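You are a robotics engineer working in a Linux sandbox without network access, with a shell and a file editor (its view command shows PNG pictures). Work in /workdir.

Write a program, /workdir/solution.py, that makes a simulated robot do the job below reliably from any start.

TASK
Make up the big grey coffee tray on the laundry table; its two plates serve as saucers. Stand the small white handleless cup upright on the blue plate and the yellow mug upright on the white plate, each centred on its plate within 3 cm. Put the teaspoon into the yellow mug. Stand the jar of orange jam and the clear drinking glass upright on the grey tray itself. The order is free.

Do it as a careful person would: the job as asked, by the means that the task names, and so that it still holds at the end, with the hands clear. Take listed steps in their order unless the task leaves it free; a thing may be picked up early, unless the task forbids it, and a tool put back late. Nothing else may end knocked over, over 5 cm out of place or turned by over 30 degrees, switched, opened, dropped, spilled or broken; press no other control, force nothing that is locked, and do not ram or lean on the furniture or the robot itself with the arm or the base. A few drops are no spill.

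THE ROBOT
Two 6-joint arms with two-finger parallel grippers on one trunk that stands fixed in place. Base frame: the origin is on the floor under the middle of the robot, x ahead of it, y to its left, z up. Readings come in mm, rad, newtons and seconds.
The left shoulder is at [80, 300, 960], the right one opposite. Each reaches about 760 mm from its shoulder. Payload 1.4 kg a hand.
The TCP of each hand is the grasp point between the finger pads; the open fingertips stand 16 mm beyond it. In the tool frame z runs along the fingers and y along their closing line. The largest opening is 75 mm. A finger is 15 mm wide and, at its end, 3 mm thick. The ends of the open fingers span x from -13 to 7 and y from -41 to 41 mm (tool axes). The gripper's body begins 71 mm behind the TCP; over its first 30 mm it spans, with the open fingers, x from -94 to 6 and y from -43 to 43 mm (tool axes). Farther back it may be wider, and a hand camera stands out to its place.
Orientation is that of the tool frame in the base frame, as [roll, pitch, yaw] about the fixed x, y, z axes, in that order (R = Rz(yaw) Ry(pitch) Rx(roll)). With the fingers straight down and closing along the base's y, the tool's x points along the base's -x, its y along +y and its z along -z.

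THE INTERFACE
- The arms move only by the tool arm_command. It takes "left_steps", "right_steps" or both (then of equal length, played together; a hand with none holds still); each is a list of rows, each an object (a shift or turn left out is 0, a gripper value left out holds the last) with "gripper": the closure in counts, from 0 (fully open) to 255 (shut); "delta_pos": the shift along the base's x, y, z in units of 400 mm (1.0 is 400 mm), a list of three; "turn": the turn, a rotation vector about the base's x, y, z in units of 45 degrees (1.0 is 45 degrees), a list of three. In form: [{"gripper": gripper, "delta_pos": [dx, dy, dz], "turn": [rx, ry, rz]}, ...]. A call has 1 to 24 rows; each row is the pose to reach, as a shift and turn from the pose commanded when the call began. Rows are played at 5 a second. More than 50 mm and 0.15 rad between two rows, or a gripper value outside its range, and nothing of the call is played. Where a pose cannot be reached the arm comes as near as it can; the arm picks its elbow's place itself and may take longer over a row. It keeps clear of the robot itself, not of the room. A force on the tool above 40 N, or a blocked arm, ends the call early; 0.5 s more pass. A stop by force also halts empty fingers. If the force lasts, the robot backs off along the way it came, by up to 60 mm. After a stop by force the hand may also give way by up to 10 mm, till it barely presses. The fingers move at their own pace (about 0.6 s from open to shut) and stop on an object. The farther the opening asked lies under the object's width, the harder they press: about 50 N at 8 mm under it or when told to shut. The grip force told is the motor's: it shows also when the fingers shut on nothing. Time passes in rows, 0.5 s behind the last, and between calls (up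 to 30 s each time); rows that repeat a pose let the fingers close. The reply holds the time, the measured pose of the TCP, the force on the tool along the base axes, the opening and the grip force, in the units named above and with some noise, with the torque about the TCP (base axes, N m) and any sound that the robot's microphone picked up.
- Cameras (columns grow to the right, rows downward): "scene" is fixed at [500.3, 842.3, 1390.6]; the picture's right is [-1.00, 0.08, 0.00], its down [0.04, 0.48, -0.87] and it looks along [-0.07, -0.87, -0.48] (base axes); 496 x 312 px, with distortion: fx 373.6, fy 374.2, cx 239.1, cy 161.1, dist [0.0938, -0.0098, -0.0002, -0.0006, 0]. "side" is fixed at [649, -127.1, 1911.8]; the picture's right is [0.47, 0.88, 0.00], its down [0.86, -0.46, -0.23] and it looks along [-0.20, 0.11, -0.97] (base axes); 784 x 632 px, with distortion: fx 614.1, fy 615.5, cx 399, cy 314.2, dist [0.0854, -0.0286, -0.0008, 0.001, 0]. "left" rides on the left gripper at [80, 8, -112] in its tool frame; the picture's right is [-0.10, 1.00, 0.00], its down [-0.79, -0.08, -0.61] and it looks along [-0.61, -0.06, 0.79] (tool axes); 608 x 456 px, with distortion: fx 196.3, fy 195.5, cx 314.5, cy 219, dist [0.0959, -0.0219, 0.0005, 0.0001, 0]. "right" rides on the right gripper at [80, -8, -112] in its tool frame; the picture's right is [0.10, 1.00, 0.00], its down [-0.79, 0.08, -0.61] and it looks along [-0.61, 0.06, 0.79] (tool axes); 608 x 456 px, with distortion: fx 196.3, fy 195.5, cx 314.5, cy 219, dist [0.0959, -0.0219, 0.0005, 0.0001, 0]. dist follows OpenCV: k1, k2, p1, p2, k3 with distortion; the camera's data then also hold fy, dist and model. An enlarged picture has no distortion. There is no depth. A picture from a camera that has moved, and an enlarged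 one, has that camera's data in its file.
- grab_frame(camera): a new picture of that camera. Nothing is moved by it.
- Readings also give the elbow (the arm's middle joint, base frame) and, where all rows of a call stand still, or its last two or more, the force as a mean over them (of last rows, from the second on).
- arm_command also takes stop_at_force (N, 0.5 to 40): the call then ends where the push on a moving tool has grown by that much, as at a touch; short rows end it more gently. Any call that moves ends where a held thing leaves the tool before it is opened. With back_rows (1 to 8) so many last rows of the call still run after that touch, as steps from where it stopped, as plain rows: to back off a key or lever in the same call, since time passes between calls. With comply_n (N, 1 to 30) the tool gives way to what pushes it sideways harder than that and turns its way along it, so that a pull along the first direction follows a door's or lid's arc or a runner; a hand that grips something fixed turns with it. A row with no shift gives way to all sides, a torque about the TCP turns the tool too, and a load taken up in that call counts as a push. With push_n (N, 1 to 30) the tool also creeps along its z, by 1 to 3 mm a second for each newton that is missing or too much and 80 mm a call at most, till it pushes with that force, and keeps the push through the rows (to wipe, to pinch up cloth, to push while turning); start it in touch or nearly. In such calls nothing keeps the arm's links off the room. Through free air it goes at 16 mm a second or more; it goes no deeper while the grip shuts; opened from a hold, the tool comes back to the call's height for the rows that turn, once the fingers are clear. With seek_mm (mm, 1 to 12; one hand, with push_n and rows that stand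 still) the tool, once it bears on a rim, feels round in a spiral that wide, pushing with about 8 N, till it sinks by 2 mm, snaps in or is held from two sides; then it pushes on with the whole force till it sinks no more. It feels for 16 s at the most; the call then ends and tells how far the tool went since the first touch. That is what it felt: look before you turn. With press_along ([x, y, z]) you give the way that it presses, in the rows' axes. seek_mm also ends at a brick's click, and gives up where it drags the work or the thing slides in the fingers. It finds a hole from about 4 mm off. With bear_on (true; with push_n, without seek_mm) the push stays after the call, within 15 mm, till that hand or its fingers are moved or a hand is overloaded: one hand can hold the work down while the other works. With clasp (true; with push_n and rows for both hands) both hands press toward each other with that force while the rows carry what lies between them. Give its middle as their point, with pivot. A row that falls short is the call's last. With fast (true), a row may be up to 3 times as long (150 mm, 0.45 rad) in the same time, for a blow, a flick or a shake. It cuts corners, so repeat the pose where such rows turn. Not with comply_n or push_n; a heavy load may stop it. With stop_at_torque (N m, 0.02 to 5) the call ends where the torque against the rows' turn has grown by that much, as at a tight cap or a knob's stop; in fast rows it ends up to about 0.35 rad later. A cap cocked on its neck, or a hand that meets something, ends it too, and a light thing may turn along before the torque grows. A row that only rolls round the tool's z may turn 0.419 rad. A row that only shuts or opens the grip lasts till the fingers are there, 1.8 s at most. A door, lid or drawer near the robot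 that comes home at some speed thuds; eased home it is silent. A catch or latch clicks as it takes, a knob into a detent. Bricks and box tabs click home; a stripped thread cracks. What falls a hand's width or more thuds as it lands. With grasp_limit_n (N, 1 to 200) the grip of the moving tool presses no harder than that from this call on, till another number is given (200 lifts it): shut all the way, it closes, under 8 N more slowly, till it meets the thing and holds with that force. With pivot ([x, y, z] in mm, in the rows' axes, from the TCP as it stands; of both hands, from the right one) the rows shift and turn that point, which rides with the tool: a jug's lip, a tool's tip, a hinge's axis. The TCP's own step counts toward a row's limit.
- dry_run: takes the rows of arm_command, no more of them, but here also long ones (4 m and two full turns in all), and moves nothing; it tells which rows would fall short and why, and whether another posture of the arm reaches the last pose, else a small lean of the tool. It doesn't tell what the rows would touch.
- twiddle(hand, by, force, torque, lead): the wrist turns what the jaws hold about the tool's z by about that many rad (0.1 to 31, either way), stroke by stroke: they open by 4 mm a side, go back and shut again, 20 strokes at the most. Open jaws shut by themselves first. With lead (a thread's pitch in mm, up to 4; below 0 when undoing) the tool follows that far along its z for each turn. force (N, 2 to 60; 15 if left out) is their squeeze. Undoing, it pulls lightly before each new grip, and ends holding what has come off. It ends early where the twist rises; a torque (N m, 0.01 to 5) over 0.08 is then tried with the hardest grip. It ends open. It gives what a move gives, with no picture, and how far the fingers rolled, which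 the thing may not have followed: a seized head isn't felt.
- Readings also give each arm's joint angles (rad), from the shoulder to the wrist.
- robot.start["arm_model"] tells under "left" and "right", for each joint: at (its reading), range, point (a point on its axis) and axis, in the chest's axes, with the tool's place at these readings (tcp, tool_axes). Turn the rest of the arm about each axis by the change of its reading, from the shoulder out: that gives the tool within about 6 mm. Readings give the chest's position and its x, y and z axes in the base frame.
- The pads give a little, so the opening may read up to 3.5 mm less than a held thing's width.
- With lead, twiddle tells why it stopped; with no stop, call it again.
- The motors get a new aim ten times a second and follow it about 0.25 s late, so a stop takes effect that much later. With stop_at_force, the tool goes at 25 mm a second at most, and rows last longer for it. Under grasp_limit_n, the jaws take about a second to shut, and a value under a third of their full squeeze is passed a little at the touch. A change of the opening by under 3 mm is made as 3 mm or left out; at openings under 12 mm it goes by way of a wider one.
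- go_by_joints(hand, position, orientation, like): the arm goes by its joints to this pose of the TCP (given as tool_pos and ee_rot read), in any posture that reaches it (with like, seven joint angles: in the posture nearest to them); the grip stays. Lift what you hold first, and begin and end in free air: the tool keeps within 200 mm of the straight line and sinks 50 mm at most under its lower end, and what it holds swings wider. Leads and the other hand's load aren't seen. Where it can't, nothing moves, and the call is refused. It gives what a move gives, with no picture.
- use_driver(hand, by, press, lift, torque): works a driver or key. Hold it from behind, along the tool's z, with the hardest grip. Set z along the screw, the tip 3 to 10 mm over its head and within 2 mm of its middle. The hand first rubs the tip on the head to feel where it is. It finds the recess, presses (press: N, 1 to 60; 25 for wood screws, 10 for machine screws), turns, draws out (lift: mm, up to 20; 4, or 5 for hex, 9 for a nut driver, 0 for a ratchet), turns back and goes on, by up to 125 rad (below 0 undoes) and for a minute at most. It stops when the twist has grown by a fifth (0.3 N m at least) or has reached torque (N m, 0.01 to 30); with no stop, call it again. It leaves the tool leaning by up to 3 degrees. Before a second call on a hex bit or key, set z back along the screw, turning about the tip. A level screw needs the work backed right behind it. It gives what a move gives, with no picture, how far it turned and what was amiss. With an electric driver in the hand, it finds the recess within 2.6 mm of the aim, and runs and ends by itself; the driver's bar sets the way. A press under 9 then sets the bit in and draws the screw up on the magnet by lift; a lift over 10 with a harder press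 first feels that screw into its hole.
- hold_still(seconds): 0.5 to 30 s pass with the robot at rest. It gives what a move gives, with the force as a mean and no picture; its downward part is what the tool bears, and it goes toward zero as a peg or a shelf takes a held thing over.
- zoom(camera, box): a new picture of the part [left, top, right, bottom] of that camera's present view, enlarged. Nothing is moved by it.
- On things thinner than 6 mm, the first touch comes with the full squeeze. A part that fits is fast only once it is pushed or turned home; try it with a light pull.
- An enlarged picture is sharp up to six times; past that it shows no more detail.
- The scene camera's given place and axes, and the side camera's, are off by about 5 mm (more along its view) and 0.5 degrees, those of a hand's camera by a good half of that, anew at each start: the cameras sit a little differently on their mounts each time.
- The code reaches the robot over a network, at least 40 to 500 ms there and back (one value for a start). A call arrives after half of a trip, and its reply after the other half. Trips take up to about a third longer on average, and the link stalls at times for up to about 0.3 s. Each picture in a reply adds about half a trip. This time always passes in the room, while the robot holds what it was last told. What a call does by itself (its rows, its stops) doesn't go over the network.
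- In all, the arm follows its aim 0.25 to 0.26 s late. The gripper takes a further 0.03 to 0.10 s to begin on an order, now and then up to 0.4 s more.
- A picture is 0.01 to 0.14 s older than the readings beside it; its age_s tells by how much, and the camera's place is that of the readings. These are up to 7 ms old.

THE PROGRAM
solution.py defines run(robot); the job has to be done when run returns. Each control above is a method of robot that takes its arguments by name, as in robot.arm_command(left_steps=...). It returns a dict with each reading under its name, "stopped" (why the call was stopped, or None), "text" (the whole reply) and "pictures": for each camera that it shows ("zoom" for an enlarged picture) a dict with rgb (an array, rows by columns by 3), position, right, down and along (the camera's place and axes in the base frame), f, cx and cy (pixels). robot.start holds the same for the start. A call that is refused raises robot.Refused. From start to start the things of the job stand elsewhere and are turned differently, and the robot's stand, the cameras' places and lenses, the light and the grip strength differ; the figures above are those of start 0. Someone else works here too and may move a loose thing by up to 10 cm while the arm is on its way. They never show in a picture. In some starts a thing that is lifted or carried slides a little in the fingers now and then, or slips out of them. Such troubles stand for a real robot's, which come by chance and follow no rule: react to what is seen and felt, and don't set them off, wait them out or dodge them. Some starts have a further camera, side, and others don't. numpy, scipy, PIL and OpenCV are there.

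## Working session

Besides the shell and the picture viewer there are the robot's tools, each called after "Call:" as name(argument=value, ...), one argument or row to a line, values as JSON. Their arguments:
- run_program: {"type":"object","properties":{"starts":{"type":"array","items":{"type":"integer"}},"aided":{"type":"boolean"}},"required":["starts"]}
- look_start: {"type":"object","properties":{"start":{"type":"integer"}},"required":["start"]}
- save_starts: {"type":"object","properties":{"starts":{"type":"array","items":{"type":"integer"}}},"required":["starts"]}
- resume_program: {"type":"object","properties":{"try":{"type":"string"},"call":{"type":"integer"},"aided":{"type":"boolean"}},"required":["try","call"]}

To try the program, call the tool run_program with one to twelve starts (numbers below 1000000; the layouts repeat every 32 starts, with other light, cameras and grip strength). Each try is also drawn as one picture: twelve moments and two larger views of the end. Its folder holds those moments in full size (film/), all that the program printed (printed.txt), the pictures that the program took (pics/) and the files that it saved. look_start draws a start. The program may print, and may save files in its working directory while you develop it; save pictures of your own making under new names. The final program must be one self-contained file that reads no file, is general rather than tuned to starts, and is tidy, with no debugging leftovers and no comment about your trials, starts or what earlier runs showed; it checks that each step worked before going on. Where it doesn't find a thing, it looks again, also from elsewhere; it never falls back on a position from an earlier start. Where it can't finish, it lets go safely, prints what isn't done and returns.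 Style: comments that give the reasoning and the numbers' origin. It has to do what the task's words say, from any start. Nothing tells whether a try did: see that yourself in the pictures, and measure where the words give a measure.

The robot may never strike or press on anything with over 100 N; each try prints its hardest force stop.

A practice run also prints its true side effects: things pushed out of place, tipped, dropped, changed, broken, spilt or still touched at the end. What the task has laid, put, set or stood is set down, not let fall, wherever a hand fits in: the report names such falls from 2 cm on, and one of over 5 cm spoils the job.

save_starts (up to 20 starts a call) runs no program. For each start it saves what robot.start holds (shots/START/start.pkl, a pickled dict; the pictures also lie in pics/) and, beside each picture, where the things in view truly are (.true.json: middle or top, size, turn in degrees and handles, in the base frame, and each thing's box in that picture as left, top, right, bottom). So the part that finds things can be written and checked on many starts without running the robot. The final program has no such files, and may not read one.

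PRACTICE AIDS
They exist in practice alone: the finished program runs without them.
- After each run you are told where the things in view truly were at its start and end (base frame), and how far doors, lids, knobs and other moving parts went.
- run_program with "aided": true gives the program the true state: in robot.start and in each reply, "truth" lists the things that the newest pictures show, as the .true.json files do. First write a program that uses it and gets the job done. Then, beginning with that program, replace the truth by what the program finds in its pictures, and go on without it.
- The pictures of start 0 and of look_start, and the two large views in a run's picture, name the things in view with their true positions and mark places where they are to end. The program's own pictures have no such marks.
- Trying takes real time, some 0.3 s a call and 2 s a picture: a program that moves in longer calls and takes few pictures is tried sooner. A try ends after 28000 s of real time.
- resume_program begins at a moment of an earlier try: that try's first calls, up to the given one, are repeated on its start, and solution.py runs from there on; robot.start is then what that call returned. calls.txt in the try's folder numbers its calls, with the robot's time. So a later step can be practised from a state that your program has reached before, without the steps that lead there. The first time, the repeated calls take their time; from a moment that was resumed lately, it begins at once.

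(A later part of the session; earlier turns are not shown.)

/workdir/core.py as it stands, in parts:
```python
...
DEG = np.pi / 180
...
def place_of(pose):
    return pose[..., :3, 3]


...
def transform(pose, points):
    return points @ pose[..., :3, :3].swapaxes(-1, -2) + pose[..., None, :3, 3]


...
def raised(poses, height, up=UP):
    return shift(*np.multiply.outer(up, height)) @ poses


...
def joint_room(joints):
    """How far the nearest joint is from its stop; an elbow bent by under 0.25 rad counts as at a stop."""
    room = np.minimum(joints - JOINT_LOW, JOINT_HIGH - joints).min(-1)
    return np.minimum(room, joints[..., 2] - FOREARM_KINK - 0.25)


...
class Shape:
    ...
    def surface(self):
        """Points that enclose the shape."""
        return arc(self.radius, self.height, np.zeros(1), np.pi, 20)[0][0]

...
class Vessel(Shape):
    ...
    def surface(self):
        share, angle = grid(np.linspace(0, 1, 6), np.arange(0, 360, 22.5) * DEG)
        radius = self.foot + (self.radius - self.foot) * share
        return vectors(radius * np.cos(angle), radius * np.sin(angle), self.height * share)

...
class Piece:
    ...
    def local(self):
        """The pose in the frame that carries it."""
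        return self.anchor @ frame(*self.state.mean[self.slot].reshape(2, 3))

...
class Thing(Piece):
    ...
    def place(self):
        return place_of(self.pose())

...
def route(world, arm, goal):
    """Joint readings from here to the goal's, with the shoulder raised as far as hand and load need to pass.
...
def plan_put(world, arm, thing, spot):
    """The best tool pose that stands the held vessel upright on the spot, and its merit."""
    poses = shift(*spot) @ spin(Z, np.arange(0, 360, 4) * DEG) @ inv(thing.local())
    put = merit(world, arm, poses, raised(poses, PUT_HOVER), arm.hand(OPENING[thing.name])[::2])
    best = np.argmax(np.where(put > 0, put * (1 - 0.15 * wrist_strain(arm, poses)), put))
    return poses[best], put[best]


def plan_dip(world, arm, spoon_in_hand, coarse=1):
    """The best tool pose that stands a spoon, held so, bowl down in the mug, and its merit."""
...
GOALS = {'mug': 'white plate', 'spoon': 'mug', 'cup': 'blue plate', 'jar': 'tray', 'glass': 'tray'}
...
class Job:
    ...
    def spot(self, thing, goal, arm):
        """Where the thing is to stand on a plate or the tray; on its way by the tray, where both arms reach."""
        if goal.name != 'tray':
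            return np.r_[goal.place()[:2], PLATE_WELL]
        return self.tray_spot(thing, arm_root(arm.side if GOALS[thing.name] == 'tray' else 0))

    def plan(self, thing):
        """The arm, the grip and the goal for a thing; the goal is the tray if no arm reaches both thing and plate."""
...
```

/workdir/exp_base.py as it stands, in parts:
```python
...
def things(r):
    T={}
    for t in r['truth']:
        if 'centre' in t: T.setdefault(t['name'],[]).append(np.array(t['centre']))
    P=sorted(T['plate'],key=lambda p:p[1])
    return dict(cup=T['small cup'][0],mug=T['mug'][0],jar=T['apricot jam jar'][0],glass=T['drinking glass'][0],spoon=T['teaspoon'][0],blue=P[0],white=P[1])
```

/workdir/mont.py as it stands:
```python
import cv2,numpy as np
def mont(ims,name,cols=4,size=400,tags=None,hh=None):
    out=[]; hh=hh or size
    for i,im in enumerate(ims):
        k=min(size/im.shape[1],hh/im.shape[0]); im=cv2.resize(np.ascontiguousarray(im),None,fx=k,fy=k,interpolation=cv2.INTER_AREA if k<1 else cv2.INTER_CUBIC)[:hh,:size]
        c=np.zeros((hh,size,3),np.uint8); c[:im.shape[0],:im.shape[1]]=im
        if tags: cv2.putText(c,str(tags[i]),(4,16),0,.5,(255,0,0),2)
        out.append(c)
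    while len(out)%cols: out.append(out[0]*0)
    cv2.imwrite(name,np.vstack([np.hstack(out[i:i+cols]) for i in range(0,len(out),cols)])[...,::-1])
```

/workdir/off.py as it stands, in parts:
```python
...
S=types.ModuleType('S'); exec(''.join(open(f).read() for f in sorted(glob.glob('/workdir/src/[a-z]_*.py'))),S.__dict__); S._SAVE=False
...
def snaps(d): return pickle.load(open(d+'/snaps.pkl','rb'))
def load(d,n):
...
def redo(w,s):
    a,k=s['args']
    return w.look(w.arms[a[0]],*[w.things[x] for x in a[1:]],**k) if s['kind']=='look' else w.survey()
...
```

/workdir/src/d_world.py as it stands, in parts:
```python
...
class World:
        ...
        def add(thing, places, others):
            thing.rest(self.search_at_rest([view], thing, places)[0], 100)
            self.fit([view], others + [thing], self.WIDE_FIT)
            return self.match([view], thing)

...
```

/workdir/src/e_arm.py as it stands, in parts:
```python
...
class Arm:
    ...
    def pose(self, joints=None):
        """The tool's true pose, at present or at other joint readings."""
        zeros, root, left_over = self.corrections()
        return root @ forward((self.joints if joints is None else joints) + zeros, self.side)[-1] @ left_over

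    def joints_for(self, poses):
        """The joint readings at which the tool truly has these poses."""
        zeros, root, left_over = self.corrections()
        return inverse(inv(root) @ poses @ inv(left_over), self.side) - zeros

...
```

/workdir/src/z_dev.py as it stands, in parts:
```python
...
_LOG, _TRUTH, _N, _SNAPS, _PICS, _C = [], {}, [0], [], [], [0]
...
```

```bash
cd /workdir && cat off.py t12.py sm.py tr.sh ed.py; python3 sm.py '017*' | head -60
```

```text
"""offline: rebuild a World at a recorded look"""
import pickle,glob,cv2,numpy as np,types,sys,time
from mont import mont
S=types.ModuleType('S'); exec(''.join(open(f).read() for f in sorted(glob.glob('/workdir/src/[a-z]_*.py'))),S.__dict__); S._SAVE=False
globals().update({k:v for k,v in S.__dict__.items() if not k.startswith('__')})
class Fake:
    def __init__(s,start,pics): s.start,s.pics,s.used=start,pics,set()
    def grab_frame(s,camera):
        c=[p for n,k,p in s.pics if n=='grab_frame' and k['camera']==camera]
        return {'pictures':{camera:c[0]}}
    def zoom(s,camera,box):
        c=[(np.abs(np.subtract(k['box'],box)).sum(),i) for i,(n,k,p) in enumerate(s.pics) if n=='zoom' and k['camera']==camera]
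        if not c: raise KeyError(camera)
        return {'pictures':{'zoom':s.pics[min(c)[1]][2]}}
def snaps(d): return pickle.load(open(d+'/snaps.pkl','rb'))
def load(d,n):
    start,sn,pics=snaps(d); s=[x for x in sn if x['n']==n][0]
    fs=[f for f in sorted(glob.glob(d+'/pics/*.png')) if not f.split('/')[-1].startswith('000')]
    assert len(fs)==len(pics),(len(fs),len(pics))
    rd=lambda f:np.ascontiguousarray(cv2.imread(f)[...,::-1])
    for c,p in start['pictures'].items(): p['rgb']=rd(f'{d}/pics/000_{c}.png')
    mine=[(a,k,dict(p,rgb=rd(f))) for (a,k,p),f in list(zip(pics,fs))[s['pic']:s.get('end',len(pics))]]
    w=S.World(Fake(start,mine)); w.state.mean,w.state.prior,w.state.cov=[a.copy() for a in s['state']]
    for k,(a,arm,lost) in s['things'].items(): t=w.things[k]; t.anchor,t.arm,t.lost=a,arm and w.arms[arm],lost
    for k,v in s['arms'].items(): w.arms[k].joints,w.arms[k].opening,w.arms[k].read=v
    w.aligned=list(s['aligned']); S._TRUTH.clear(); S._TRUTH.update(s['truth'])
    views=[S.View(p,w.cameras[k['camera']]) for a,k,p in mine]
    for v,(a,k,p) in zip(views,mine): v.name=k['camera']+('' if a=='grab_frame' else 'Z')
    w.refresh(views)
    return w,views,s
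def redo(w,s):
    a,k=s['args']
    return w.look(w.arms[a[0]],*[w.things[x] for x in a[1:]],**k) if s['kind']=='look' else w.survey()
def show(w,views,cols=3,W=560,tags=None): mont([S._draw(w,v) for v in views],'v/a.png',cols,W,tags,W*3//4)
from off import *
for a in sys.argv[1:]:
    d,n=a.split(':'); w,views,s=load('runs/'+d,int(n)); S._LOG.clear()
    taken=[]; old=S.TRACE
    def T(tag,*a):
        if tag=='look': taken.extend(a[1])
        old(tag,*a)
    S.TRACE=T; t=time.process_time(); redo(w,s); S.TRACE=old
    print(a,'%.0fs'%(time.process_time()-t),'\n'.join(S._LOG))
    for th in w.known():
        if th.shape.falls and th.tilt()>.05: print('   ',th.name,'tilt %.0f'%(th.tilt()/DEG),'truth',s['truth'][th.name].get('tilt'),'axis',th.pose()[:3,2].round(2),'x',th.pose()[:3,0].round(2))
    show(w,taken[4:13],3,560)
import sys,re,glob
for pat in sys.argv[1:]:
  for d in sorted(glob.glob('runs/'+pat)):
    try: L=open(d+'/trace.txt').read().split('\n')
    except FileNotFoundError: print(d,'no trace'); continue
    out=[]; f=lambda s:'['+','.join('%.0f'%float(x) for x in s.strip('[] ').split())+']'
    for l in L:
        w=l.split()
        if not w: continue
        if w[0]=='miss': m=f(l[5:])
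        elif w[0]=='width': out.append('\n  %s miss%s w%s'%(w[1],m,w[2]))
        elif w[0] in('stands','tip'): out.append(w[0]+f(l[len(w[0]):]))
        elif w[0]=='touch': out.append('t%.0f'%float(w[1]))
        elif w[0]=='put': out.append('q%s'%w[-1])
        elif w[0]=='dip': out.append('dip%s'%w[1])
        elif w[0]=='TROUBLE': out.append('\n  !!'+l[8:90])
        elif w[0].startswith('look'):
            for part in l.split(': ',1)[1].split('; '):
                p=part.split()
                if 'HELD' in part or 'LOST' in part: out.append('#%s:%s%s'%(w[0][5:],'' if 'HELD' in part else p[0],p[1]))
        elif w[0]=='cpu' or 'Error' in l: out.append('\n  '+l)
    print(d[5:],' '.join(out))
#!/bin/bash
# compact trace: no small moves
grep -v "^best_of" $1/trace.txt | grep -v "^  c.* g[0-9]*  $" | cut -c1-${2:-260}
def edit(p,*pairs):
    s=open(p).read()
    for a,b in pairs:
        if isinstance(a,tuple): a=s[s.index(a[0]):s.index(a[1],s.index(a[0]))]
        assert s.count(a)==1,(p,a,s.count(a))
        s=s.replace(a,b)
    open(p,'w').write(s)
017_start20 
  mug miss[-1,-2,-1] w6.8 #4:1.13[6,0,1] q1.0 #5:1.08[5,-1,2] t1 #6:0.87[5,0,1] stands[2,-1,3] t0 
  spoon miss[-1,0,0] w7.1 #11:1.18[4,0,1] dip0.99 #12:1.10[4,-1,-1] #13:1.07[4,-1,-1] tip[-2,-0,76] tip[-2,-0,7] 
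  cup miss[-2,-1,-3] w5.9 #20:1.03[2,-2,1] q1.0 #21:1.13[2,-2,1] t1 #22:0.89[3,-2,0] stands[2,-0,1] 
  jar miss[2,0,2] w59.8 #27:1.15[5,0,2] q1.0 #28:1.01[3,-2,1] t-0 #29:1.02[4,-2,1] stands[1,-0,-0] 
  glass miss[0,-1,1] w4.7 #34:1.30[4,-1,1] q1.0 #35:1.19[3,-1,2] t2 #36:1.18[3,-1,1] stands[0,-1,2] 
  cpu 141 s, calls 205
017_start21 
  mug miss[-1,0,0] w7.5 #4:0.88[1,-5,2] q1.0 #5:0.84[-1,-3,4] t4 #6:0.92[3,-5,0] stands[0,-5,1] t1 
  spoon miss[-1,1,2] w7.0 #11:1.15[-1,-1,2] dip0.99 #12:0.87[-2,0,2] #13:1.07[-2,-2,1] tip[-4,-6,72] tip[-2,1,11] 
  cup miss[-1,0,0] w6.0 #18:1.12[-1,-2,1] q1.0 #19:1.16[-2,-2,0] t1 #20:0.87[-2,-1,1] stands[4,1,1] 
  jar miss[-2,0,-1] w60.2 #25:1.24[-1,-1,1] q1.0 #26:1.41[0,-4,1] t-1 #27:1.32[0,-4,0] stands[2,-0,-1] 
  glass miss[0,-1,1] w4.8 #32:1.22[-1,-2,0] q1.0 #33:1.20[-1,-3,0] t0 #34:1.18[-1,-3,1] stands[-1,-0,1] 
  cpu 135 s, calls 192
runs/017_start22 no trace
017_start23 
  mug miss[-1,0,-0] w7.2 #4:1.17[3,0,0] q1.0 #5:1.13[1,1,1] t2 #6:1.09[2,1,2] stands[2,-1,2] t-0 
  spoon miss[-1,-0,0] w1.9 #11:0.98[2,-2,0] dip0.87 #12:0.90[2,-1,-1] #13:0.89[2,-2,0] tip[-4,-1,74] tip[-6,1,7] 
  cup miss[-0,0,-1] w5.3 #18:1.16[0,-3,1] q1.0 #19:1.19[3,-2,0] t0 #20:0.90[3,-2,0] stands[3,1,1] 
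  jar miss[-1,-0,-1] w59.7 #25:1.13[6,-1,1] q1.0 #26:1.23[4,-3,2] t-0 #27:1.16[5,-3,0] stands[1,-1,-1] 
  glass miss[1,-0,1] w4.6 #32:1.17[4,-2,1] q1.0 #33:1.10[4,-2,0] t1 #34:1.11[4,-2,1] stands[1,-1,2] 
  cpu 138 s, calls 212
017_start32 
  mug miss[-2,1,0] w7.7 #4:0.94[1,-1,1] q1.0 #5:1.18[-1,-1,1] t2 #6:1.00[1,0,2] stands[4,-2,3] t-4 
  spoon miss[-0,-1,-3] w6.6 #11:1.08[-1,0,2] dip0.99 #12:0.89[0,-2,-2] #13:1.02[1,-1,-1] tip[-0,1,72] tip[-2,-1,11] 
  cup miss[1,2,0] w5.4 #18:1.13[0,-3,0] q1.0 #19:1.10[3,-3,-1] t0 #20:0.89[1,-2,-1] stands[2,2,0] 
  jar miss[1,1,1] w60.2 #25:1.01[2,0,2] q0.99 #26:1.40[3,-3,1] t-1 #27:1.36[3,-3,1] stands[1,0,-0] 
  glass miss[0,0,-1] w4.9 #32:1.11[1,0,1] q1.0 #33:1.07[2,-3,0] t0 #34:1.12[2,-2,1] stands[-1,-1,2] 
  cpu 142 s, calls 203
017_start33 
  mug miss[-2,-0,-2] w7.8 #4:1.39[2,3,2] q1.0 #5:1.28[0,2,2] t3 #6:0.99[0,2,2] stands[3,-2,3] t1 
  spoon miss[-1,1,1] w6.8 #11:0.92[-1,3,0] dip0.99 #12:1.00[1,2,1] #13:0.97[0,2,-1] tip[-2,-0,74] tip[-2,-1,11] 
  cup miss[-4,1,-4] w6.0 #18:1.09[-2,1,1] q0.46 #19:1.20[-1,1,0] t0 #20:0.83[-1,1,0] stands[3,1,0] 
  jar miss[-4,-1,-3] w60.0 #25:1.03[2,3,1] q1.0 #26:1.11[3,1,1] t-0 #27:0.99[4,2,0] stands[1,-0,-1] 
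  glass miss[1,-1,-4] w5.0 #32:0.84[2,2,0] q1.0 #33:0.75[3,1,-1] t-0 #34:0.78[2,2,-1] stands[1,-2,1] 
  cpu 142 s, calls 215
017_start34 
  mug miss[1,-1,-0] w5.9 #4:1.38[0,-2,0] q1.0 #5:1.27[0,-5,1] t2 #6:1.17[0,-4,2] stands[1,-1,3] t4 
  spoon miss[-2,1,4] w7.1 #11:1.14[-2,-1,1] dip0.99 #12:0.91[-2,-2,5] #13:1.16[-2,-2,-1] tip[-3,-1,70] tip[-2,-0,9] 
  cup miss[-1,1,-1] w5.3 #18:1.08[0,-2,1] q1.0 #19:1.20[-2,-1,0] t0 #20:0.97[-1,-2,0] stands[3,1,1] 
  jar miss[-1,0,-0] w59.2 #25:1.13[-1,-2,2] q1.0 #26:1.42[0,-3,1] t0 #27:1.33[0,-3,0] stands[-1,-0,-1] 
  glass miss[-0,-0,1] w4.3 #32:1.28[-1,-2,0] q1.0 #33:0.97[-2,-1,3] t3 #34:1.15[-1,-1,1] stands[0,-0,2] 
  cpu 137 s, calls 199
runs/017_start35 no trace
017_start36 
  mug miss[1,1,1] w6.5 #4:1.05[-2,3,3] q1.0 #5:1.19[-3,1,1] t3 #6:0.97[-2,2,2] stands[4,-3,3] t-1 
  spoon miss[-0,0,-1] w6.9 #11:1.03[0,3,1] dip0.99 #12:0.94[1,2,-2] dip0.99 #13:1.03[0,3,-1] #14:1.05[-1,3,-1] tip[-3,-2,77] tip[-3,-0,11] 
  cup miss[-2,2,-1] w6.1 #19:1.12[4,4,1] q1.0 #20:0.91[0,4,0] t0 #21:0.92[1,4,1] stands[3,0,1] 
  jar miss[-2,-1,-3] w60.1 #26:1.26[-3,0,2] q1.0 #27:1.43[0,1,2] t-1 #28:1.42[1,1,1] stands[1,-0,-0] 
  glass miss[1,-1,-0] w4.8 #33:1.15[-3,3,1] q1.0 #34:1.07[-1,1,0] t1 #35:1.05[-1,1,1] stands[1,-1,2] 
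  cpu 172 s, calls 260
017_start37 
  mug miss[-1,-0,-1] w7.5 #4:1.11[-2,2,0] q1.0 
  !!the left arm stopped: stopped in row 16 (left hand): the held thing left the tool; 
  !!the fingers do not hold the mug #5:mug-0.20!LOST[-58,24,2] #6:mug-0.21!LOST[-58,24,2] #7:mug-0.21!LOST[-58,24,2] #8:mug-!LOST #9:mug-!LOST #10:mug-!LOST 
  cup miss[-2,1,-1] w6.0 #11:mug-!LOST #11:1.10[2,0,1] q0.9 #12:mug-0.36!LOST[-58,24,2] #12:1.21[1,1,0] t1 #13:mug-0.22!LOST[-58,24,2] #13:0.94[1,0,1] stands[3,1,2] #14:mug-0.38!LOST[-58,24,2] #15:mug0.38!LOST[-58,24,2] #16:mug0.40!LOST[-58,24,2] #17:mug-0.27!LOST[-58,24,2] 
  jar miss[-1,1,0] w60.0 #18:mug-!LOST #18:0.94[-1,-1,3] q1.0 #19:mug-!LOST #19:1.09[0,0,2] t3 #20:mug-!LOST #20:0.97[0,0,3] stands[4,-2,2] #21:mug-!LOST #22:mug-0.08!LOST[-58,24,2] #23:mug-0.13!LOST[-58,24,2] #24:mug-0.20!LOST[-58,24,2] 
  glass miss[0,1,1] w4.2 #25:mug-0.23!LOST[-58,24,2] #25:1.05[-1,0,0] q1.0 #26:mug0.01!LOST[-58,24,2] #26:0.87[2,-2,-2] t-1 #27:mug-0.07!LOST[-58,24,2] #27:0.86[3,-3,-4] stands[0,-2,-3] #28:mug-0.21!LOST[-58,24,2] #29:mug-0.20!LOST[-58,24,2] #30:mug-0.26!LOST[-58,24,2] #31:mug-0.22!LOST[-58,24,2] 
  cpu 140 s, calls 223
017_start38 
```

```bash
cd /workdir && cat > t_plan.py <<'EOF'
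from off import *
def job_of(w):
    j=S.Job.__new__(S.Job); j.robot=None; j.world=w; j.things,j.arms=w.things,w.arms; j.busy=None; j.origin=None; j.stood=set(); return j
if __name__=='__main__':
  for a in sys.argv[1:]:
    d,n,name=a.split(':'); w,views,s=load('runs/'+d,int(n)); redo(w,s); S._LOG.clear()
    j=job_of(w); th=w.things[name]
    print(a,'place',th.place().round(),'axis',th.pose()[:3,2].round(2),'lost',th.lost)
    t=time.process_time()
    try:
        arm,grip,goal=j.plan(th); print(arm.name,goal.name,place_of(grip).round(),grip[:3,2].round(2))
    except S.Trouble as e: print('T',e)
    print('%.1fs'%(time.process_time()-t),S._LOG)
EOF
python3 t_plan.py 016_start16:31:jar 017_start37:5:mug; ./tr.sh runs/016_start16 150 | grep -n -i "trouble\|stopped" | head
```

```text
016_start16:31:jar place [449.  81. 898.] axis [ 0.02 -1.    0.02] lost False
right tray [451. -20. 898.] [ 0.22  0.56 -0.8 ]
0.6s ['plan right jar 1 55 16 0.33 0.33', 'plan left jar 1 55 40 -1.25 -1.25']
017_start37:5:mug place [671. 157. 912.] axis [ 0.95 -0.28 -0.15] lost False
T no grip on the mug is within reach
0.2s ['plan right mug 1 55 0 -1.25 -1.25', 'plan left mug 1 60 312 -2.9 -2.9', 'plan right mug 1 55 0 -1.25 -1.25', 'plan left mug 1 60 312 -2.9 -2.9']
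11:  c39 t56 l rows24 [54.4, -394.7, 31.7] pos[576.7, 264.3, 1008.7] F[0.2, -0.3, -0.5] w0.0 g39 stopped in row 7 (left hand): the held thing left the to
12:TROUBLE the left arm stopped: stopped in row 7 (left hand): the held thing left the tool; the commanded pose is now the measured one
13:TROUBLE the fingers do not hold the mug
67:  c168 t200 l rows16 [52.3, -270.1, 24.8] pos[425.0, 62.2, 1039.1] F[-0.1, 1.1, -0.1] w0.0 g40 stopped in row 9 (left hand): the held thing left the t
68:TROUBLE the left arm stopped: stopped in row 9 (left hand): the held thing left the tool; the commanded pose is now the measured one
69:TROUBLE the fingers do not hold the jar
```

```bash
cd /workdir && cat > t_route.py <<'EOF'
from t_plan import *
import glob
for d in sys.argv[1:]:
    start,sn,pics=snaps('runs/'+d)
    seen=set()
    for s0 in sn:
        held=[k for k,(a,arm,l) in s0['things'].items() if arm]
        if not held or held[0] in seen: continue
        seen.add(held[0])
        w,views,s=load('runs/'+d,s0['n']); j=job_of(w); th=w.things[held[0]]; arm=th.arm
        j.stood={n for n in S.GOALS if n in seen and n!=th.name}
        goal=w.things[S.GOALS[th.name]]
        t=time.process_time()
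        if th.name=='spoon': put,q=S.plan_dip(w,arm,th.local()); g=S.raised(put,S.DIP_HOVER)
        else: put,q=S.plan_put(w,arm,th,j.spot(th,goal,arm)); g=S.raised(put,S.PUT_HOVER)
        path=S.route(w,arm,arm.joints_for(g))
        P=arm.pose(path)@th.local(); low=S.transform(P,th.shape.surface())[...,2].min(1)-860
        print(d,th.name,arm.name,'q%.2f'%q,'%.1fs'%(time.process_time()-t),'n',len(path),'maxlow %.0f'%low.max(),'maxtilt %.0f'%(np.arccos(P[:,2,2].clip(-1,1)).max()/DEG),'room %.2f'%S.joint_room(path).min())
        k=np.linspace(0,len(path)-1,7).astype(int)
        print('    ',' '.join('(%.0f,%.0f,%.0f)'%(*S.place_of(P[i])[:2],low[i]) for i in k))
EOF
python3 t_route.py 017_start37 016_start16 017_start20 017_start33
```

```text
017_start37 mug left q1.00 0.6s n 37 maxlow 99 maxtilt 5 room 0.08
     (487,391,22) (595,374,47) (643,311,76) (678,239,75) (662,171,72) (634,108,53) (632,46,44)
017_start37 cup right q1.00 0.1s n 24 maxlow 51 maxtilt 1 room 0.21
     (532,-414,21) (555,-386,26) (583,-345,43) (605,-300,48) (620,-253,51) (629,-203,48) (632,-166,43)
017_start37 jar left q1.00 0.4s n 29 maxlow 50 maxtilt 2 room 0.46
     (466,230,37) (468,198,44) (489,149,47) (503,96,48) (509,52,50) (508,-4,48) (516,-61,39)
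017_start37 glass left q1.00 0.1s n 15 maxlow 46 maxtilt 1 room 0.28
     (566,222,40) (553,199,43) (539,177,45) (515,146,44) (498,127,45) (480,110,42) (461,94,39)
016_start16 mug left q1.00 0.4s n 32 maxlow 81 maxtilt 4 room 0.30
     (503,398,23) (562,344,29) (593,280,42) (614,209,63) (602,142,66) (597,68,51) (579,-4,44)
016_start16 cup right q1.00 0.1s n 29 maxlow 51 maxtilt 1 room 0.24
     (431,-436,22) (464,-413,31) (501,-378,43) (532,-338,49) (552,-302,51) (570,-255,50) (578,-216,44)
016_start16 spoon right q0.99 0.7s n 45 maxlow 121 maxtilt 88 room 0.26
     (397,-110,26) (422,-87,40) (449,-67,48) (483,-49,49) (519,-34,54) (553,-20,101) (593,-4,110)
016_start16 jar left q1.00 0.3s n 32 maxlow 51 maxtilt 1 room 0.37
     (356,193,21) (381,154,44) (399,112,44) (412,67,49) (418,19,50) (417,-29,47) (408,-76,39)
016_start16 glass left q1.00 0.5s n 20 maxlow 132 maxtilt 13 room 0.22
     (498,184,42) (498,139,97) (489,96,124) (475,54,130) (458,13,131) (435,-26,130) (409,-61,39)
017_start20 mug left q1.00 0.7s n 42 maxlow 124 maxtilt 8 room 0.32
     (425,322,23) (430,290,44) (459,246,97) (496,191,121) (522,129,124) (535,64,58) (585,-6,43)
017_start20 spoon right q0.99 0.7s n 46 maxlow 121 maxtilt 88 room 0.21
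     (406,-109,27) (431,-86,41) (460,-65,49) (489,-49,49) (527,-32,54) (560,-18,103) (597,-2,110)
017_start20 cup right q1.00 0.2s n 22 maxlow 51 maxtilt 1 room 0.21
     (501,-417,20) (523,-392,39) (547,-355,46) (561,-325,50) (575,-283,50) (581,-251,47) (584,-218,43)
017_start20 jar left q1.00 0.2s n 32 maxlow 50 maxtilt 1 room 0.33
     (372,191,20) (396,151,45) (412,110,44) (423,64,49) (427,17,50) (424,-30,47) (413,-76,39)
017_start20 glass left q1.00 0.1s n 14 maxlow 46 maxtilt 2 room 0.44
     (542,190,29) (526,160,41) (508,133,44) (487,107,46) (464,84,44) (440,62,45) (414,44,39)
017_start33 mug left q1.00 0.5s n 29 maxlow 84 maxtilt 6 room 0.39
     (588,377,23) (518,361,41) (506,311,62) (505,260,83) (513,215,80) (568,136,48) (631,48,43)
017_start33 spoon right q0.99 0.4s n 47 maxlow 122 maxtilt 88 room 0.31
     (450,-57,27) (474,-34,38) (503,-12,45) (537,6,44) (571,21,49) (610,37,105) (646,51,109)
017_start33 cup right q1.00 0.1s n 17 maxlow 72 maxtilt 4 room 0.20
     (593,-455,26) (608,-420,38) (625,-363,68) (635,-305,72) (637,-265,69) (635,-205,52) (630,-165,44)
017_start33 jar left q1.00 0.2s n 30 maxlow 46 maxtilt 1 room 0.44
     (407,283,22) (430,249,30) (455,199,43) (470,145,45) (476,87,46) (472,26,44) (461,-22,39)
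017_start33 glass left q1.00 0.1s n 24 maxlow 50 maxtilt 1 room 0.23
     (616,228,40) (601,204,46) (577,174,47) (550,148,50) (519,126,47) (487,108,42) (461,97,39)
```

Call:
run_program(
  starts=[16,37,22,35,4,40],
  aided=true,
)

```text
start 16: the program ran to its end; ended at 239 s after 212 calls; force stops 0; side effects: none; picture: runs/018_start16/film.png
truly, at the start (base frame, mm): small cup middle [432.0, -438.0, 899.0], turned -38.0 degrees; plate middle [580.0, -216.0, 875.0], turned 90.0 degrees; mug middle [503.0, 416.0, 901.0], turned 90.0 degrees; plate middle [580.0, -4.0, 875.0], turned 90.0 degrees; teaspoon middle [400.0, -110.0, 871.0], turned 90.0 degrees; apricot jam jar middle [362.0, 193.0, 911.0], turned 87.0 degrees; drip tray top [520.0, -110.0, 864.0], turned 90.0 degrees; drinking glass middle [505.0, 185.0, 913.0], turned 153.0 degrees; lid middle [362.0, 193.0, 959.0], turned 87.0 degrees; denim patch middle [683.0, 302.0, 861.0], its own corners [[623.0, 388.0, 862.0], [612.0, 230.0, 862.0], [739.0, 218.0, 863.0], [750.0, 376.0, 861.0]], 100% lying open; coin middle [650.0, -520.0, 861.0], turned 90.0 degrees; brass bangle middle [670.0, 445.0, 870.0], turned 90.0 degrees; rolled sports sock pair middle [662.0, -397.0, 883.0]; thread drawer middle [573.0, 490.0, 668.0], slid to 0.0 (shut 0.0, open 368.0); notions tray middle [670.0, 470.0, 880.0], turned -90.0 degrees; peg drawer middle [573.0, -650.0, 668.0], slid to 0.0 (shut 0.0, open 368.0)
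truly, at the end (base frame, mm): small cup middle [583.0, -216.0, 908.0], turned -5.0 degrees; plate middle [581.0, -216.0, 875.0], turned 90.0 degrees; mug middle [597.0, 7.0, 910.0], turned 40.0 degrees; plate middle [581.0, -4.0, 875.0], turned 90.0 degrees; teaspoon middle [605.0, 6.0, 937.0], turned -157.0 degrees; apricot jam jar middle [410.0, -75.0, 915.0], turned 59.0 degrees; drip tray top [522.0, -109.0, 864.0], turned 90.0 degrees; drinking glass middle [413.0, 45.0, 917.0], turned 131.0 degrees; lid middle [410.0, -75.0, 963.0], turned 59.0 degrees; drip tray middle [522.0, -109.0, 869.0], turned 90.0 degrees
truly, parts that move: thread drawer slides from 0 (shut) to 368 (open) mm: 0 at the start, 0 to 0 on the way, 0 at the end; peg drawer slides from 0 (shut) to 368 (open) mm: 0 at the start, 0 to 0 on the way, 0 at the end; bobbin winder slider slides from 0 (shut) to 30 (open) mm: 0 at the start, 0 to 0 on the way, 0 at the end; ultrasonic start button slides from 0 (shut) to 4 (open) mm: -0 at the start, -0 to -0 on the way, -0 at the end; ultrasonic cleaner lid turns from 0 (shut) to 100 (open) degrees: -0 at the start, -0 to -0 on the way, -0 at the end; button press lever turns from -55 (shut) to 0 (open) degrees: -55 at the start, -55 to -55 on the way, -55 at the end
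The tray is made up.

start 37: the program ran to its end; ended at 324 s after 274 calls; force stops 0; side effects: none; picture: runs/018_start37/film.png
truly, at the start (base frame, mm): small cup middle [531.0, -415.0, 899.0], turned 85.0 degrees; plate middle [630.0, -166.0, 875.0], turned 90.0 degrees; mug middle [492.0, 410.0, 901.0], turned 90.0 degrees; plate middle [630.0, 46.0, 875.0], turned 90.0 degrees; teaspoon middle [450.0, -60.0, 871.0], turned 90.0 degrees; apricot jam jar middle [464.0, 232.0, 911.0], turned -63.0 degrees; drip tray top [570.0, -60.0, 864.0], turned 90.0 degrees; drinking glass middle [570.0, 220.0, 913.0], turned 90.0 degrees; lid middle [464.0, 232.0, 959.0], turned -63.0 degrees; coin middle [700.0, -470.0, 861.0], turned 90.0 degrees; peg drawer middle [623.0, -600.0, 668.0], slid to 0.0 (shut 0.0, open 368.0); rolled sports sock pair middle [712.0, -347.0, 883.0]; denim patch middle [733.0, 352.0, 861.0], its own corners [[673.0, 438.0, 862.0], [662.0, 280.0, 862.0], [789.0, 268.0, 863.0], [800.0, 426.0, 861.0]], 100% lying open; drip tray middle [570.0, -60.0, 869.0], turned 90.0 degrees
truly, at the end (base frame, mm): small cup middle [635.0, -164.0, 908.0], turned 139.0 degrees; plate middle [631.0, -165.0, 875.0], turned 90.0 degrees; mug middle [644.0, 58.0, 910.0], turned 43.0 degrees; plate middle [631.0, 47.0, 875.0], turned 90.0 degrees; teaspoon middle [644.0, 49.0, 930.0], turned -174.0 degrees; apricot jam jar middle [461.0, -24.0, 915.0], turned -90.0 degrees; drip tray top [571.0, -60.0, 864.0], turned 90.0 degrees; drinking glass middle [462.0, 95.0, 917.0], turned 55.0 degrees; lid middle [461.0, -24.0, 963.0], turned -90.0 degrees
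truly, parts that move: peg drawer slides from 0 (shut) to 368 (open) mm: 0 at the start, 0 to 0 on the way, 0 at the end; bobbin winder slider slides from 0 (shut) to 30 (open) mm: 0 at the start, 0 to 0 on the way, 0 at the end; thread drawer slides from 0 (shut) to 368 (open) mm: 0 at the start, 0 to 0 on the way, 0 at the end; button press lever turns from -55 (shut) to 0 (open) degrees: -55 at the start, -55 to -55 on the way, -55 at the end; ultrasonic start button slides from 0 (shut) to 4 (open) mm: -0 at the start, -0 to -0 on the way, -0 at the end; ultrasonic cleaner lid turns from 0 (shut) to 100 (open) degrees: -0 at the start, -0 to -0 on the way, -0 at the end
The tray is made up.

start 22: the program ran to its end; ended at 271 s after 248 calls; force stops 0; side effects: none; picture: runs/018_start22/film.png
truly, at the start (base frame, mm): small cup middle [604.0, -333.0, 899.0], turned 78.0 degrees; plate middle [630.0, -66.0, 875.0], turned 90.0 degrees; mug middle [589.0, 441.0, 901.0], turned 90.0 degrees; plate middle [630.0, 146.0, 875.0], turned 90.0 degrees; teaspoon middle [450.0, 40.0, 871.0], turned 90.0 degrees; apricot jam jar middle [426.0, 412.0, 911.0], turned 83.0 degrees; drip tray top [570.0, 40.0, 864.0], turned 90.0 degrees; drinking glass middle [602.0, 324.0, 913.0], turned 6.0 degrees; lid middle [426.0, 412.0, 959.0], turned 83.0 degrees; coin middle [700.0, -370.0, 861.0], turned 90.0 degrees; rolled sports sock pair middle [712.0, -247.0, 883.0]; drip tray middle [570.0, 40.0, 869.0], turned 90.0 degrees; peg drawer middle [623.0, -500.0, 668.0], slid to 0.0 (shut 0.0, open 368.0); rolled sports sock pair middle [809.0, -327.0, 884.0]
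truly, at the end (base frame, mm): small cup middle [634.0, -64.0, 908.0], turned 90.0 degrees; plate middle [631.0, -66.0, 875.0], turned 90.0 degrees; mug middle [650.0, 157.0, 910.0], turned 35.0 degrees; plate middle [631.0, 146.0, 875.0], turned 90.0 degrees; teaspoon middle [611.0, 136.0, 938.0], turned 21.0 degrees; apricot jam jar middle [459.0, 77.0, 915.0], turned 40.0 degrees; drip tray top [571.0, 40.0, 864.0], turned 90.0 degrees; drinking glass middle [466.0, 194.0, 917.0], turned 24.0 degrees; lid middle [459.0, 77.0, 963.0], turned 40.0 degrees
truly, parts that move: peg drawer slides from 0 (shut) to 368 (open) mm: 0 at the start, 0 to 0 on the way, 0 at the end; bobbin winder slider slides from 0 (shut) to 30 (open) mm: 0 at the start, 0 to 0 on the way, 0 at the end; button press lever turns from -55 (shut) to 0 (open) degrees: -55 at the start, -55 to -55 on the way, -55 at the end; thread drawer slides from 0 (shut) to 368 (open) mm: 0 at the start, 0 to 0 on the way, 0 at the end; ultrasonic start button slides from 0 (shut) to 4 (open) mm: -0 at the start, -0 to -0 on the way, -0 at the end; ultrasonic cleaner lid turns from 0 (shut) to 100 (open) degrees: -0 at the start, -0 to -0 on the way, -0 at the end
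Trouble: the left arm stopped: stopped in row 6 (left hand): the held thing left the tool; the commanded pose is now the measured one
Trouble: the fingers do not hold the jar
The tray is made up.

start 35: the program ran to its end; ended at 220 s after 207 calls; force stops 0; side effects: none; picture: runs/018_start35/film.png
truly, at the start (base frame, mm): small cup middle [431.0, -396.0, 899.0], turned -41.0 degrees; plate middle [580.0, -166.0, 875.0], turned 90.0 degrees; mug middle [495.0, 385.0, 901.0], turned 90.0 degrees; plate middle [580.0, 46.0, 875.0], turned 90.0 degrees; teaspoon middle [400.0, -60.0, 871.0], turned 90.0 degrees; apricot jam jar middle [401.0, 257.0, 911.0], turned -3.0 degrees; drip tray top [520.0, -60.0, 864.0], turned 90.0 degrees; drinking glass middle [508.0, 245.0, 913.0], turned 8.0 degrees; lid middle [401.0, 257.0, 959.0], turned -3.0 degrees; coin middle [650.0, -470.0, 861.0], turned 90.0 degrees; thread drawer middle [573.0, 540.0, 668.0], slid to 0.0 (shut 0.0, open 368.0); denim patch middle [683.0, 352.0, 861.0], its own corners [[623.0, 438.0, 862.0], [612.0, 280.0, 862.0], [739.0, 268.0, 863.0], [750.0, 426.0, 861.0]], 100% lying open; rolled sports sock pair middle [662.0, -347.0, 883.0]; brass bangle middle [670.0, 495.0, 870.0], turned 90.0 degrees; peg drawer middle [573.0, -600.0, 668.0], slid to 0.0 (shut 0.0, open 368.0); notions tray middle [670.0, 520.0, 880.0], turned -90.0 degrees
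truly, at the end (base frame, mm): small cup middle [583.0, -165.0, 908.0], turned -6.0 degrees; plate middle [580.0, -166.0, 875.0], turned 90.0 degrees; mug middle [582.0, 64.0, 910.0], turned 85.0 degrees; plate middle [580.0, 46.0, 875.0], turned 90.0 degrees; teaspoon middle [588.0, 57.0, 931.0], turned -135.0 degrees; apricot jam jar middle [410.0, -24.0, 915.0], turned -39.0 degrees; drip tray top [521.0, -60.0, 864.0], turned 90.0 degrees; drinking glass middle [411.0, 94.0, 917.0], turned -17.0 degrees; lid middle [410.0, -24.0, 963.0], turned -39.0 degrees; drip tray middle [521.0, -60.0, 869.0], turned 90.0 degrees
truly, parts that move: thread drawer slides from 0 (shut) to 368 (open) mm: 0 at the start, 0 to 0 on the way, 0 at the end; peg drawer slides from 0 (shut) to 368 (open) mm: 0 at the start, 0 to 0 on the way, 0 at the end; bobbin winder slider slides from 0 (shut) to 30 (open) mm: 0 at the start, 0 to 0 on the way, 0 at the end; button press lever turns from -55 (shut) to 0 (open) degrees: -55 at the start, -55 to -55 on the way, -55 at the end; ultrasonic start button slides from 0 (shut) to 4 (open) mm: -0 at the start, -0 to -0 on the way, -0 at the end; ultrasonic cleaner lid turns from 0 (shut) to 100 (open) degrees: -0 at the start, -0 to -0 on the way, -0 at the end
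The tray is made up.

start 4: the program ran to its end; ended at 312 s after 257 calls; force stops 0; side effects: none; picture: runs/018_start4/film.png
truly, at the start (base frame, mm): small cup middle [589.0, -445.0, 899.0], turned -34.0 degrees; plate middle [630.0, -166.0, 875.0], turned 90.0 degrees; mug middle [603.0, 364.0, 901.0], turned 90.0 degrees; plate middle [630.0, 46.0, 875.0], turned 90.0 degrees; teaspoon middle [450.0, -60.0, 871.0], turned 90.0 degrees; apricot jam jar middle [415.0, 272.0, 911.0], turned 29.0 degrees; drip tray top [570.0, -60.0, 864.0], turned 90.0 degrees; drinking glass middle [594.0, 242.0, 913.0], turned -104.0 degrees; lid middle [415.0, 272.0, 959.0], turned 29.0 degrees; coin middle [700.0, -470.0, 861.0], turned 90.0 degrees; brass bangle middle [720.0, 495.0, 870.0], turned 90.0 degrees; thread drawer middle [623.0, 540.0, 668.0], slid to 0.0 (shut 0.0, open 368.0); peg drawer middle [623.0, -600.0, 668.0], slid to 0.0 (shut 0.0, open 368.0); notions tray middle [720.0, 520.0, 880.0], turned -90.0 degrees; denim patch middle [733.0, 352.0, 861.0], its own corners [[673.0, 438.0, 862.0], [662.0, 280.0, 862.0], [789.0, 268.0, 863.0], [800.0, 426.0, 861.0]], 100% lying open; rolled sports sock pair middle [712.0, -347.0, 883.0]
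truly, at the end (base frame, mm): small cup middle [633.0, -166.0, 908.0], turned -7.0 degrees; plate middle [630.0, -166.0, 875.0], turned 90.0 degrees; mug middle [626.0, 62.0, 910.0], turned 109.0 degrees; plate middle [631.0, 46.0, 875.0], turned 90.0 degrees; teaspoon middle [523.0, -27.0, 871.0], turned 125.0 degrees; apricot jam jar middle [461.0, -54.0, 915.0], turned -12.0 degrees; drip tray top [571.0, -60.0, 864.0], turned 90.0 degrees; drinking glass middle [460.0, 95.0, 917.0], turned -126.0 degrees; lid middle [461.0, -54.0, 963.0], turned -12.0 degrees
truly, parts that move: thread drawer slides from 0 (shut) to 368 (open) mm: 0 at the start, 0 to 0 on the way, 0 at the end; peg drawer slides from 0 (shut) to 368 (open) mm: 0 at the start, 0 to 0 on the way, 0 at the end; bobbin winder slider slides from 0 (shut) to 30 (open) mm: 0 at the start, 0 to 0 on the way, 0 at the end; button press lever turns from -55 (shut) to 0 (open) degrees: -55 at the start, -55 to -55 on the way, -55 at the end; ultrasonic start button slides from 0 (shut) to 4 (open) mm: -0 at the start, -0 to -0 on the way, -0 at the end; ultrasonic cleaner lid turns from 0 (shut) to 100 (open) degrees: -0 at the start, -0 to -0 on the way, -0 at the end
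Trouble: the right arm stopped: stopped in row 15 (right hand): the held thing left the tool; the commanded pose is now the measured one
Trouble: the fingers do not hold the spoon
Trouble: no grip on the spoon is within reach
Trouble: no grip on the spoon is within reach
Trouble: no grip on the spoon is within reach
Trouble: no grip on the spoon is within reach
Not done: the spoon (mug)

start 40: the program ran to its end; ended at 202 s after 193 calls; force stops 0; side effects: none; picture: runs/018_start40/film.png
truly, at the start (base frame, mm): small cup middle [491.0, -379.0, 899.0], turned 118.0 degrees; plate middle [630.0, -166.0, 875.0], turned 90.0 degrees; mug middle [609.0, 401.0, 901.0], turned 90.0 degrees; plate middle [630.0, 46.0, 875.0], turned 90.0 degrees; teaspoon middle [450.0, -60.0, 871.0], turned 90.0 degrees; apricot jam jar middle [413.0, 294.0, 911.0], turned -110.0 degrees; drip tray top [570.0, -60.0, 864.0], turned 90.0 degrees; drinking glass middle [557.0, 261.0, 913.0], turned 52.0 degrees; lid middle [413.0, 294.0, 959.0], turned -110.0 degrees; coin middle [700.0, -470.0, 861.0], turned 90.0 degrees; brass bangle middle [720.0, 495.0, 870.0], turned 90.0 degrees; thread drawer middle [623.0, 540.0, 668.0], slid to 0.0 (shut 0.0, open 368.0); peg drawer middle [623.0, -600.0, 668.0], slid to 0.0 (shut 0.0, open 368.0); notions tray middle [720.0, 520.0, 880.0], turned -90.0 degrees; denim patch middle [733.0, 352.0, 861.0], its own corners [[673.0, 438.0, 862.0], [662.0, 280.0, 862.0], [789.0, 268.0, 863.0], [800.0, 426.0, 861.0]], 100% lying open; rolled sports sock pair middle [712.0, -347.0, 883.0]
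truly, at the end (base frame, mm): small cup middle [632.0, -165.0, 908.0], turned 124.0 degrees; plate middle [631.0, -166.0, 875.0], turned 90.0 degrees; mug middle [634.0, 65.0, 910.0], turned 80.0 degrees; plate middle [631.0, 46.0, 875.0], turned 90.0 degrees; teaspoon middle [655.0, 59.0, 939.0], turned -160.0 degrees; apricot jam jar middle [460.0, -25.0, 915.0], turned -150.0 degrees; drip tray top [572.0, -60.0, 864.0], turned 90.0 degrees; drinking glass middle [461.0, 95.0, 917.0], turned 28.0 degrees; lid middle [460.0, -25.0, 963.0], turned -150.0 degrees
truly, parts that move: thread drawer slides from 0 (shut) to 368 (open) mm: 0 at the start, 0 to 0 on the way, 0 at the end; peg drawer slides from 0 (shut) to 368 (open) mm: 0 at the start, 0 to 0 on the way, 0 at the end; bobbin winder slider slides from 0 (shut) to 30 (open) mm: 0 at the start, 0 to 0 on the way, 0 at the end; button press lever turns from -55 (shut) to 0 (open) degrees: -55 at the start, -55 to -55 on the way, -55 at the end; ultrasonic start button slides from 0 (shut) to 4 (open) mm: -0 at the start, -0 to -0 on the way, -0 at the end; ultrasonic cleaner lid turns from 0 (shut) to 100 (open) degrees: -0 at the start, -0 to -0 on the way, -0 at the end
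The tray is made up.
```

```bash
cd /workdir && python3 sm.py '018*' | cut -c1-330; ./tr.sh runs/018_start4 200 | sed -n 14,45p
```

```text
018_start16 
  mug miss[1,-1,-1] w6.8 #4:1.12[-2,0,1] q1.0 #5:0.97[-2,2,1] t2 #6:0.93[-1,2,1] stands[4,-1,2] t-5 
  spoon miss[-0,0,-4] w6.8 #11:1.07[-2,0,1] dip0.99 #12:0.99[-2,-2,-2] #13:1.11[-2,-2,-2] tip[-2,1,75] tip[-3,0,7] 
  cup miss[1,1,-0] w5.0 #18:1.07[-3,-1,2] q1.0 #19:1.20[-2,-1,0] t-1 #20:0.93[-3,-2,0] stands[1,-1,0] 
  jar miss[-1,1,-0] w59.4 #25:1.15[-2,-2,2] q1.0 #26:1.39[-2,-1,1] t1 #27:1.28[0,-2,0] stands[1,-1,-1] 
  glass miss[-0,1,-1] w4.7 #32:1.06[-3,-1,1] q1.0 #33:0.96[-2,-2,1] t2 #34:0.76[-1,-2,-1] stands[1,-1,-1] 
  cpu 46 s, calls 212
018_start22 
  mug miss[0,-1,-2] w6.4 #4:1.28[8,4,0] q1.0 #5:1.08[8,-1,1] t2 #6:0.96[9,0,1] stands[7,-1,3] t-1 
  spoon miss[-1,1,-1] w1.8 #11:0.94[5,3,1] dip0.93 #12:1.18[4,3,0] #13:1.13[4,3,0] tip[2,4,73] tip[6,-1,9] 
  cup miss[-0,1,-1] w6.0 #18:1.00[6,2,3] q1.0 #19:1.11[5,3,0] t2 #20:0.87[5,3,1] stands[4,1,1] 
  jar miss[0,0,1] w60.3 #25:1.26[5,4,0] q1.0 
  !!the left arm stopped: stopped in row 6 (left hand): the held thing left the tool;  
  !!the fingers do not hold the jar 
  jar miss[-1,1,-1] w59.8 #30:1.33[4,3,2] q1.0 #31:1.37[5,2,1] t0 #32:1.29[6,1,0] stands[1,-0,-1] 
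  glass miss[-0,1,-2] w4.8 #37:1.06[4,4,1] q1.0 #38:0.97[4,2,1] t1 #39:1.04[3,3,1] stands[5,-2,2] 
  cpu 71 s, calls 248
018_start35 
  mug miss[-3,-1,0] w7.0 #4:1.27[0,-1,1] q1.0 #5:1.23[-2,0,1] t2 #6:1.11[-1,0,1] stands[1,-1,2] t3 
  spoon miss[-1,3,3] w1.6 #11:1.07[-2,0,0] dip0.93 #12:0.85[-2,-1,0] #13:0.86[-2,-1,2] tip[-4,-4,76] tip[-5,-3,7] 
  cup miss[-2,1,-3] w5.7 #18:1.10[-2,-1,1] q1.0 #19:1.18[-2,0,0] t0 #20:0.94[-1,-1,0] stands[3,1,1] 
  jar miss[0,1,-0] w59.7 #25:1.21[0,0,2] q1.0 #26:1.28[-1,-2,1] t-1 #27:1.16[-1,-2,0] stands[1,-0,-1] 
  glass miss[1,-1,2] w5.1 #32:1.09[-1,-1,0] q1.0 #33:0.94[-2,-1,1] t1 #34:0.89[-2,-1,1] stands[0,-2,1] 
  cpu 47 s, calls 207
018_start37 
  mug miss[0,-1,0] w7.2 #4:1.05[-3,2,0] q1.0 #5:0.92[-1,5,1] t2 #6:0.92[1,4,1] stands[2,-1,2] t0 
  spoon miss[-0,1,1] w6.5 #13:0.88[1,0,2] dip0.92 #14:1.04[1,-1,1] dip0.93 #15:0.96[2,0,1] dip0.9 #16:0.95[0,-1,1] #17:0.90[-3,-2,3] tip[-6,2,76] tip[-5,0,9] 
  cup miss[0,0,-1] w5.5 #22:1.09[0,-1,1] q0.65 #23:1.14[1,-1,1] t2 #24:0.96[1,0,0] stands[5,2,1] 
  jar miss[1,1,2] w59.8 #29:1.03[0,-2,2] q1.0 #30:1.20[0,-2,2] t1 #31:1.06[2,-2,1] stands[2,-0,-0] 
  glass miss[-1,-1,-1] w4.0 #36:0.99[0,0,0] q1.0 #37:0.95[0,-1,0] t0 #38:0.90[0,-1,1] stands[1,-2,1] 
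  cpu 71 s, calls 274
018_start4 
  mug miss[1,0,1] w6.7 #4:1.09[3,1,2] q1.0 #5:1.06[2,1,1] t2 #6:0.91[3,1,2] stands[3,-2,3] t-0 
  spoon miss[-1,1,-0] w7.0 #11:1.15[4,2,0] dip0.99 
  !!the right arm stopped: stopped in row 15 (right hand): the held thing left the too 
  !!the fingers do not hold the spoon 
  !!no grip on the spoon is within reach 
  !!no grip on the spoon is within reach 
  !!no grip on the spoon is within reach 
  !!no grip on the spoon is within reach 
  cup miss[0,2,-1] w6.4 #20:1.00[0,1,0] q1.0 #21:1.05[1,1,1] t2 #22:0.90[2,2,0] stands[3,-0,0] 
  jar miss[-1,-1,-1] w59.4 #27:1.11[6,3,1] q1.0 #28:1.31[3,2,2] t1 #29:1.31[4,2,1] stands[2,-0,0] 
  glass miss[1,-1,-1] w4.3 #34:1.11[6,3,0] q1.0 #35:0.95[3,2,1] t1 #36:1.03[2,2,1] stands[0,-1,2] 
  cpu 86 s, calls 257
018_start40 
  mug miss[1,-0,0] w6.7 #4:1.23[1,-3,1] q1.0 #5:1.15[0,-3,1] t3 #6:0.99[0,-3,2] stands[2,-0,2] t-0 
  spoon miss[-1,0,0] w7.0 #11:1.07[2,-3,2] dip0.99 #12:1.01[2,-3,0] #13:0.89[3,-4,0] tip[-2,-1,71] tip[-1,1,9] 
  cup miss[1,1,-1] w5.4 #18:1.11[-2,-4,1] q1.0 #19:1.19[0,-4,0] t0 #20:0.95[0,-4,1] stands[0,1,1] 
  jar miss[-0,-1,2] w60.2 #25:1.13[2,-3,2] q1.0 #26:1.24[1,-4,1] t0 #27:1.23[2,-4,1] stands[2,-0,-0] 
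  glass miss[0,1,0] w4.2 #32:1.26[2,-3,1] q1.0 #33:1.15[0,-3,0] t1 #34:1.07[1,-3,0] stands[-1,-1,1] 
  cpu 42 s, calls 193
stands [ 3.28 -1.77  2.96]
look#7 left n=1: blue 0.96; mug 0.86[5,0,0]; cup 0.94[4,2,0]
plan right spoon 180 -10 0 0.88
plan left spoon 180 30 16 -0.0
look#8 right n=2: blue 0.95; white 1.16; mug 0.75[4,0,0]; spoon 0.82[4,2,0]
look#9 right n=2: blue 0.94; spoon 0.91[5,2,0]
touch -0.17
look#10 right n=2: spoon 1.00[5,2,0]
miss [-1.15  0.63 -0.04]
width spoon 7.0
look#11 right n=5: blue 0.92; mug 0.96[1,1,0]; glass 1.34[4,2,0]; spoon 1.15[4,2,0] HELD tilt 2.1(1) x[0.98, 0.02, 0.17] z[0.17, -0.04, -0.98] at [29.0, 1.0, 23.0]
dip 0.99 [-0.07  0.   -1.  ] [ 0.77  0.6  -0.23]
  c81 t113 r rows24 [123.9, 90.3, 74.2] pos[521.3, -36.8, 949.0] F[0.2, -0.7, 0.4] w0.0 g45 stopped in row 15 (right hand): the held thing left the tool; the commanded pose is now the measured one 
TROUBLE the right arm stopped: stopped in row 15 (right hand): the held thing left the tool; the commanded pose is now the measured one
TROUBLE the fingers do not hold the spoon
look#12 None n=14: blue 0.99; white 1.22; tray 0.90; mug 0.93[1,1,0]; jar 1.26[4,2,2]; cup 0.94[4,1,0]; glass 1.15[4,1,0]; spoon 0.96[5,1,0]
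plan right spoon 0 -34 16 -0.02
plan left spoon 180 -2 0 -1.23
TROUBLE no grip on the spoon is within reach
look#13 None n=14: blue 0.97; white 1.20; tray 0.87; mug 0.91[1,1,0]; jar 1.25[4,2,2]; cup 0.92[4,2,0]; glass 1.13[4,2,0]; spoon 0.94[5,1,0]
plan right spoon 0 -34 16 -0.02
plan left spoon 180 -2 0 -1.23
TROUBLE no grip on the spoon is within reach
look#14 None n=14: blue 0.97; white 1.20; tray 0.86; mug 0.90[1,1,0]; jar 1.24[4,2,2]; cup 0.93[4,2,0]; glass 1.12[4,2,0]; spoon 0.94[5,1,0]
plan right spoon 0 -34 16 -0.02
plan left spoon 180 -2 0 -1.23
TROUBLE no grip on the spoon is within reach
look#15 None n=14: blue 0.97; white 1.19; tray 0.86; mug 0.90[1,1,0]; jar 1.25[4,2,2]; cup 0.93[4,2,0]; glass 1.12[4,2,0]; spoon 0.96[4,1,0]
plan right spoon 0 -34 16 -0.02
plan left spoon 180 -2 0 -1.23
TROUBLE no grip on the spoon is within reach
look#16 None n=14: blue 0.98; white 1.20; tray 0.87; mug 0.90[1,1,0]; jar 1.25[4,2,2]; cup 0.94[3,1,0]; glass 1.13[4,2,0]; spoon 0.95[4,1,0]
```

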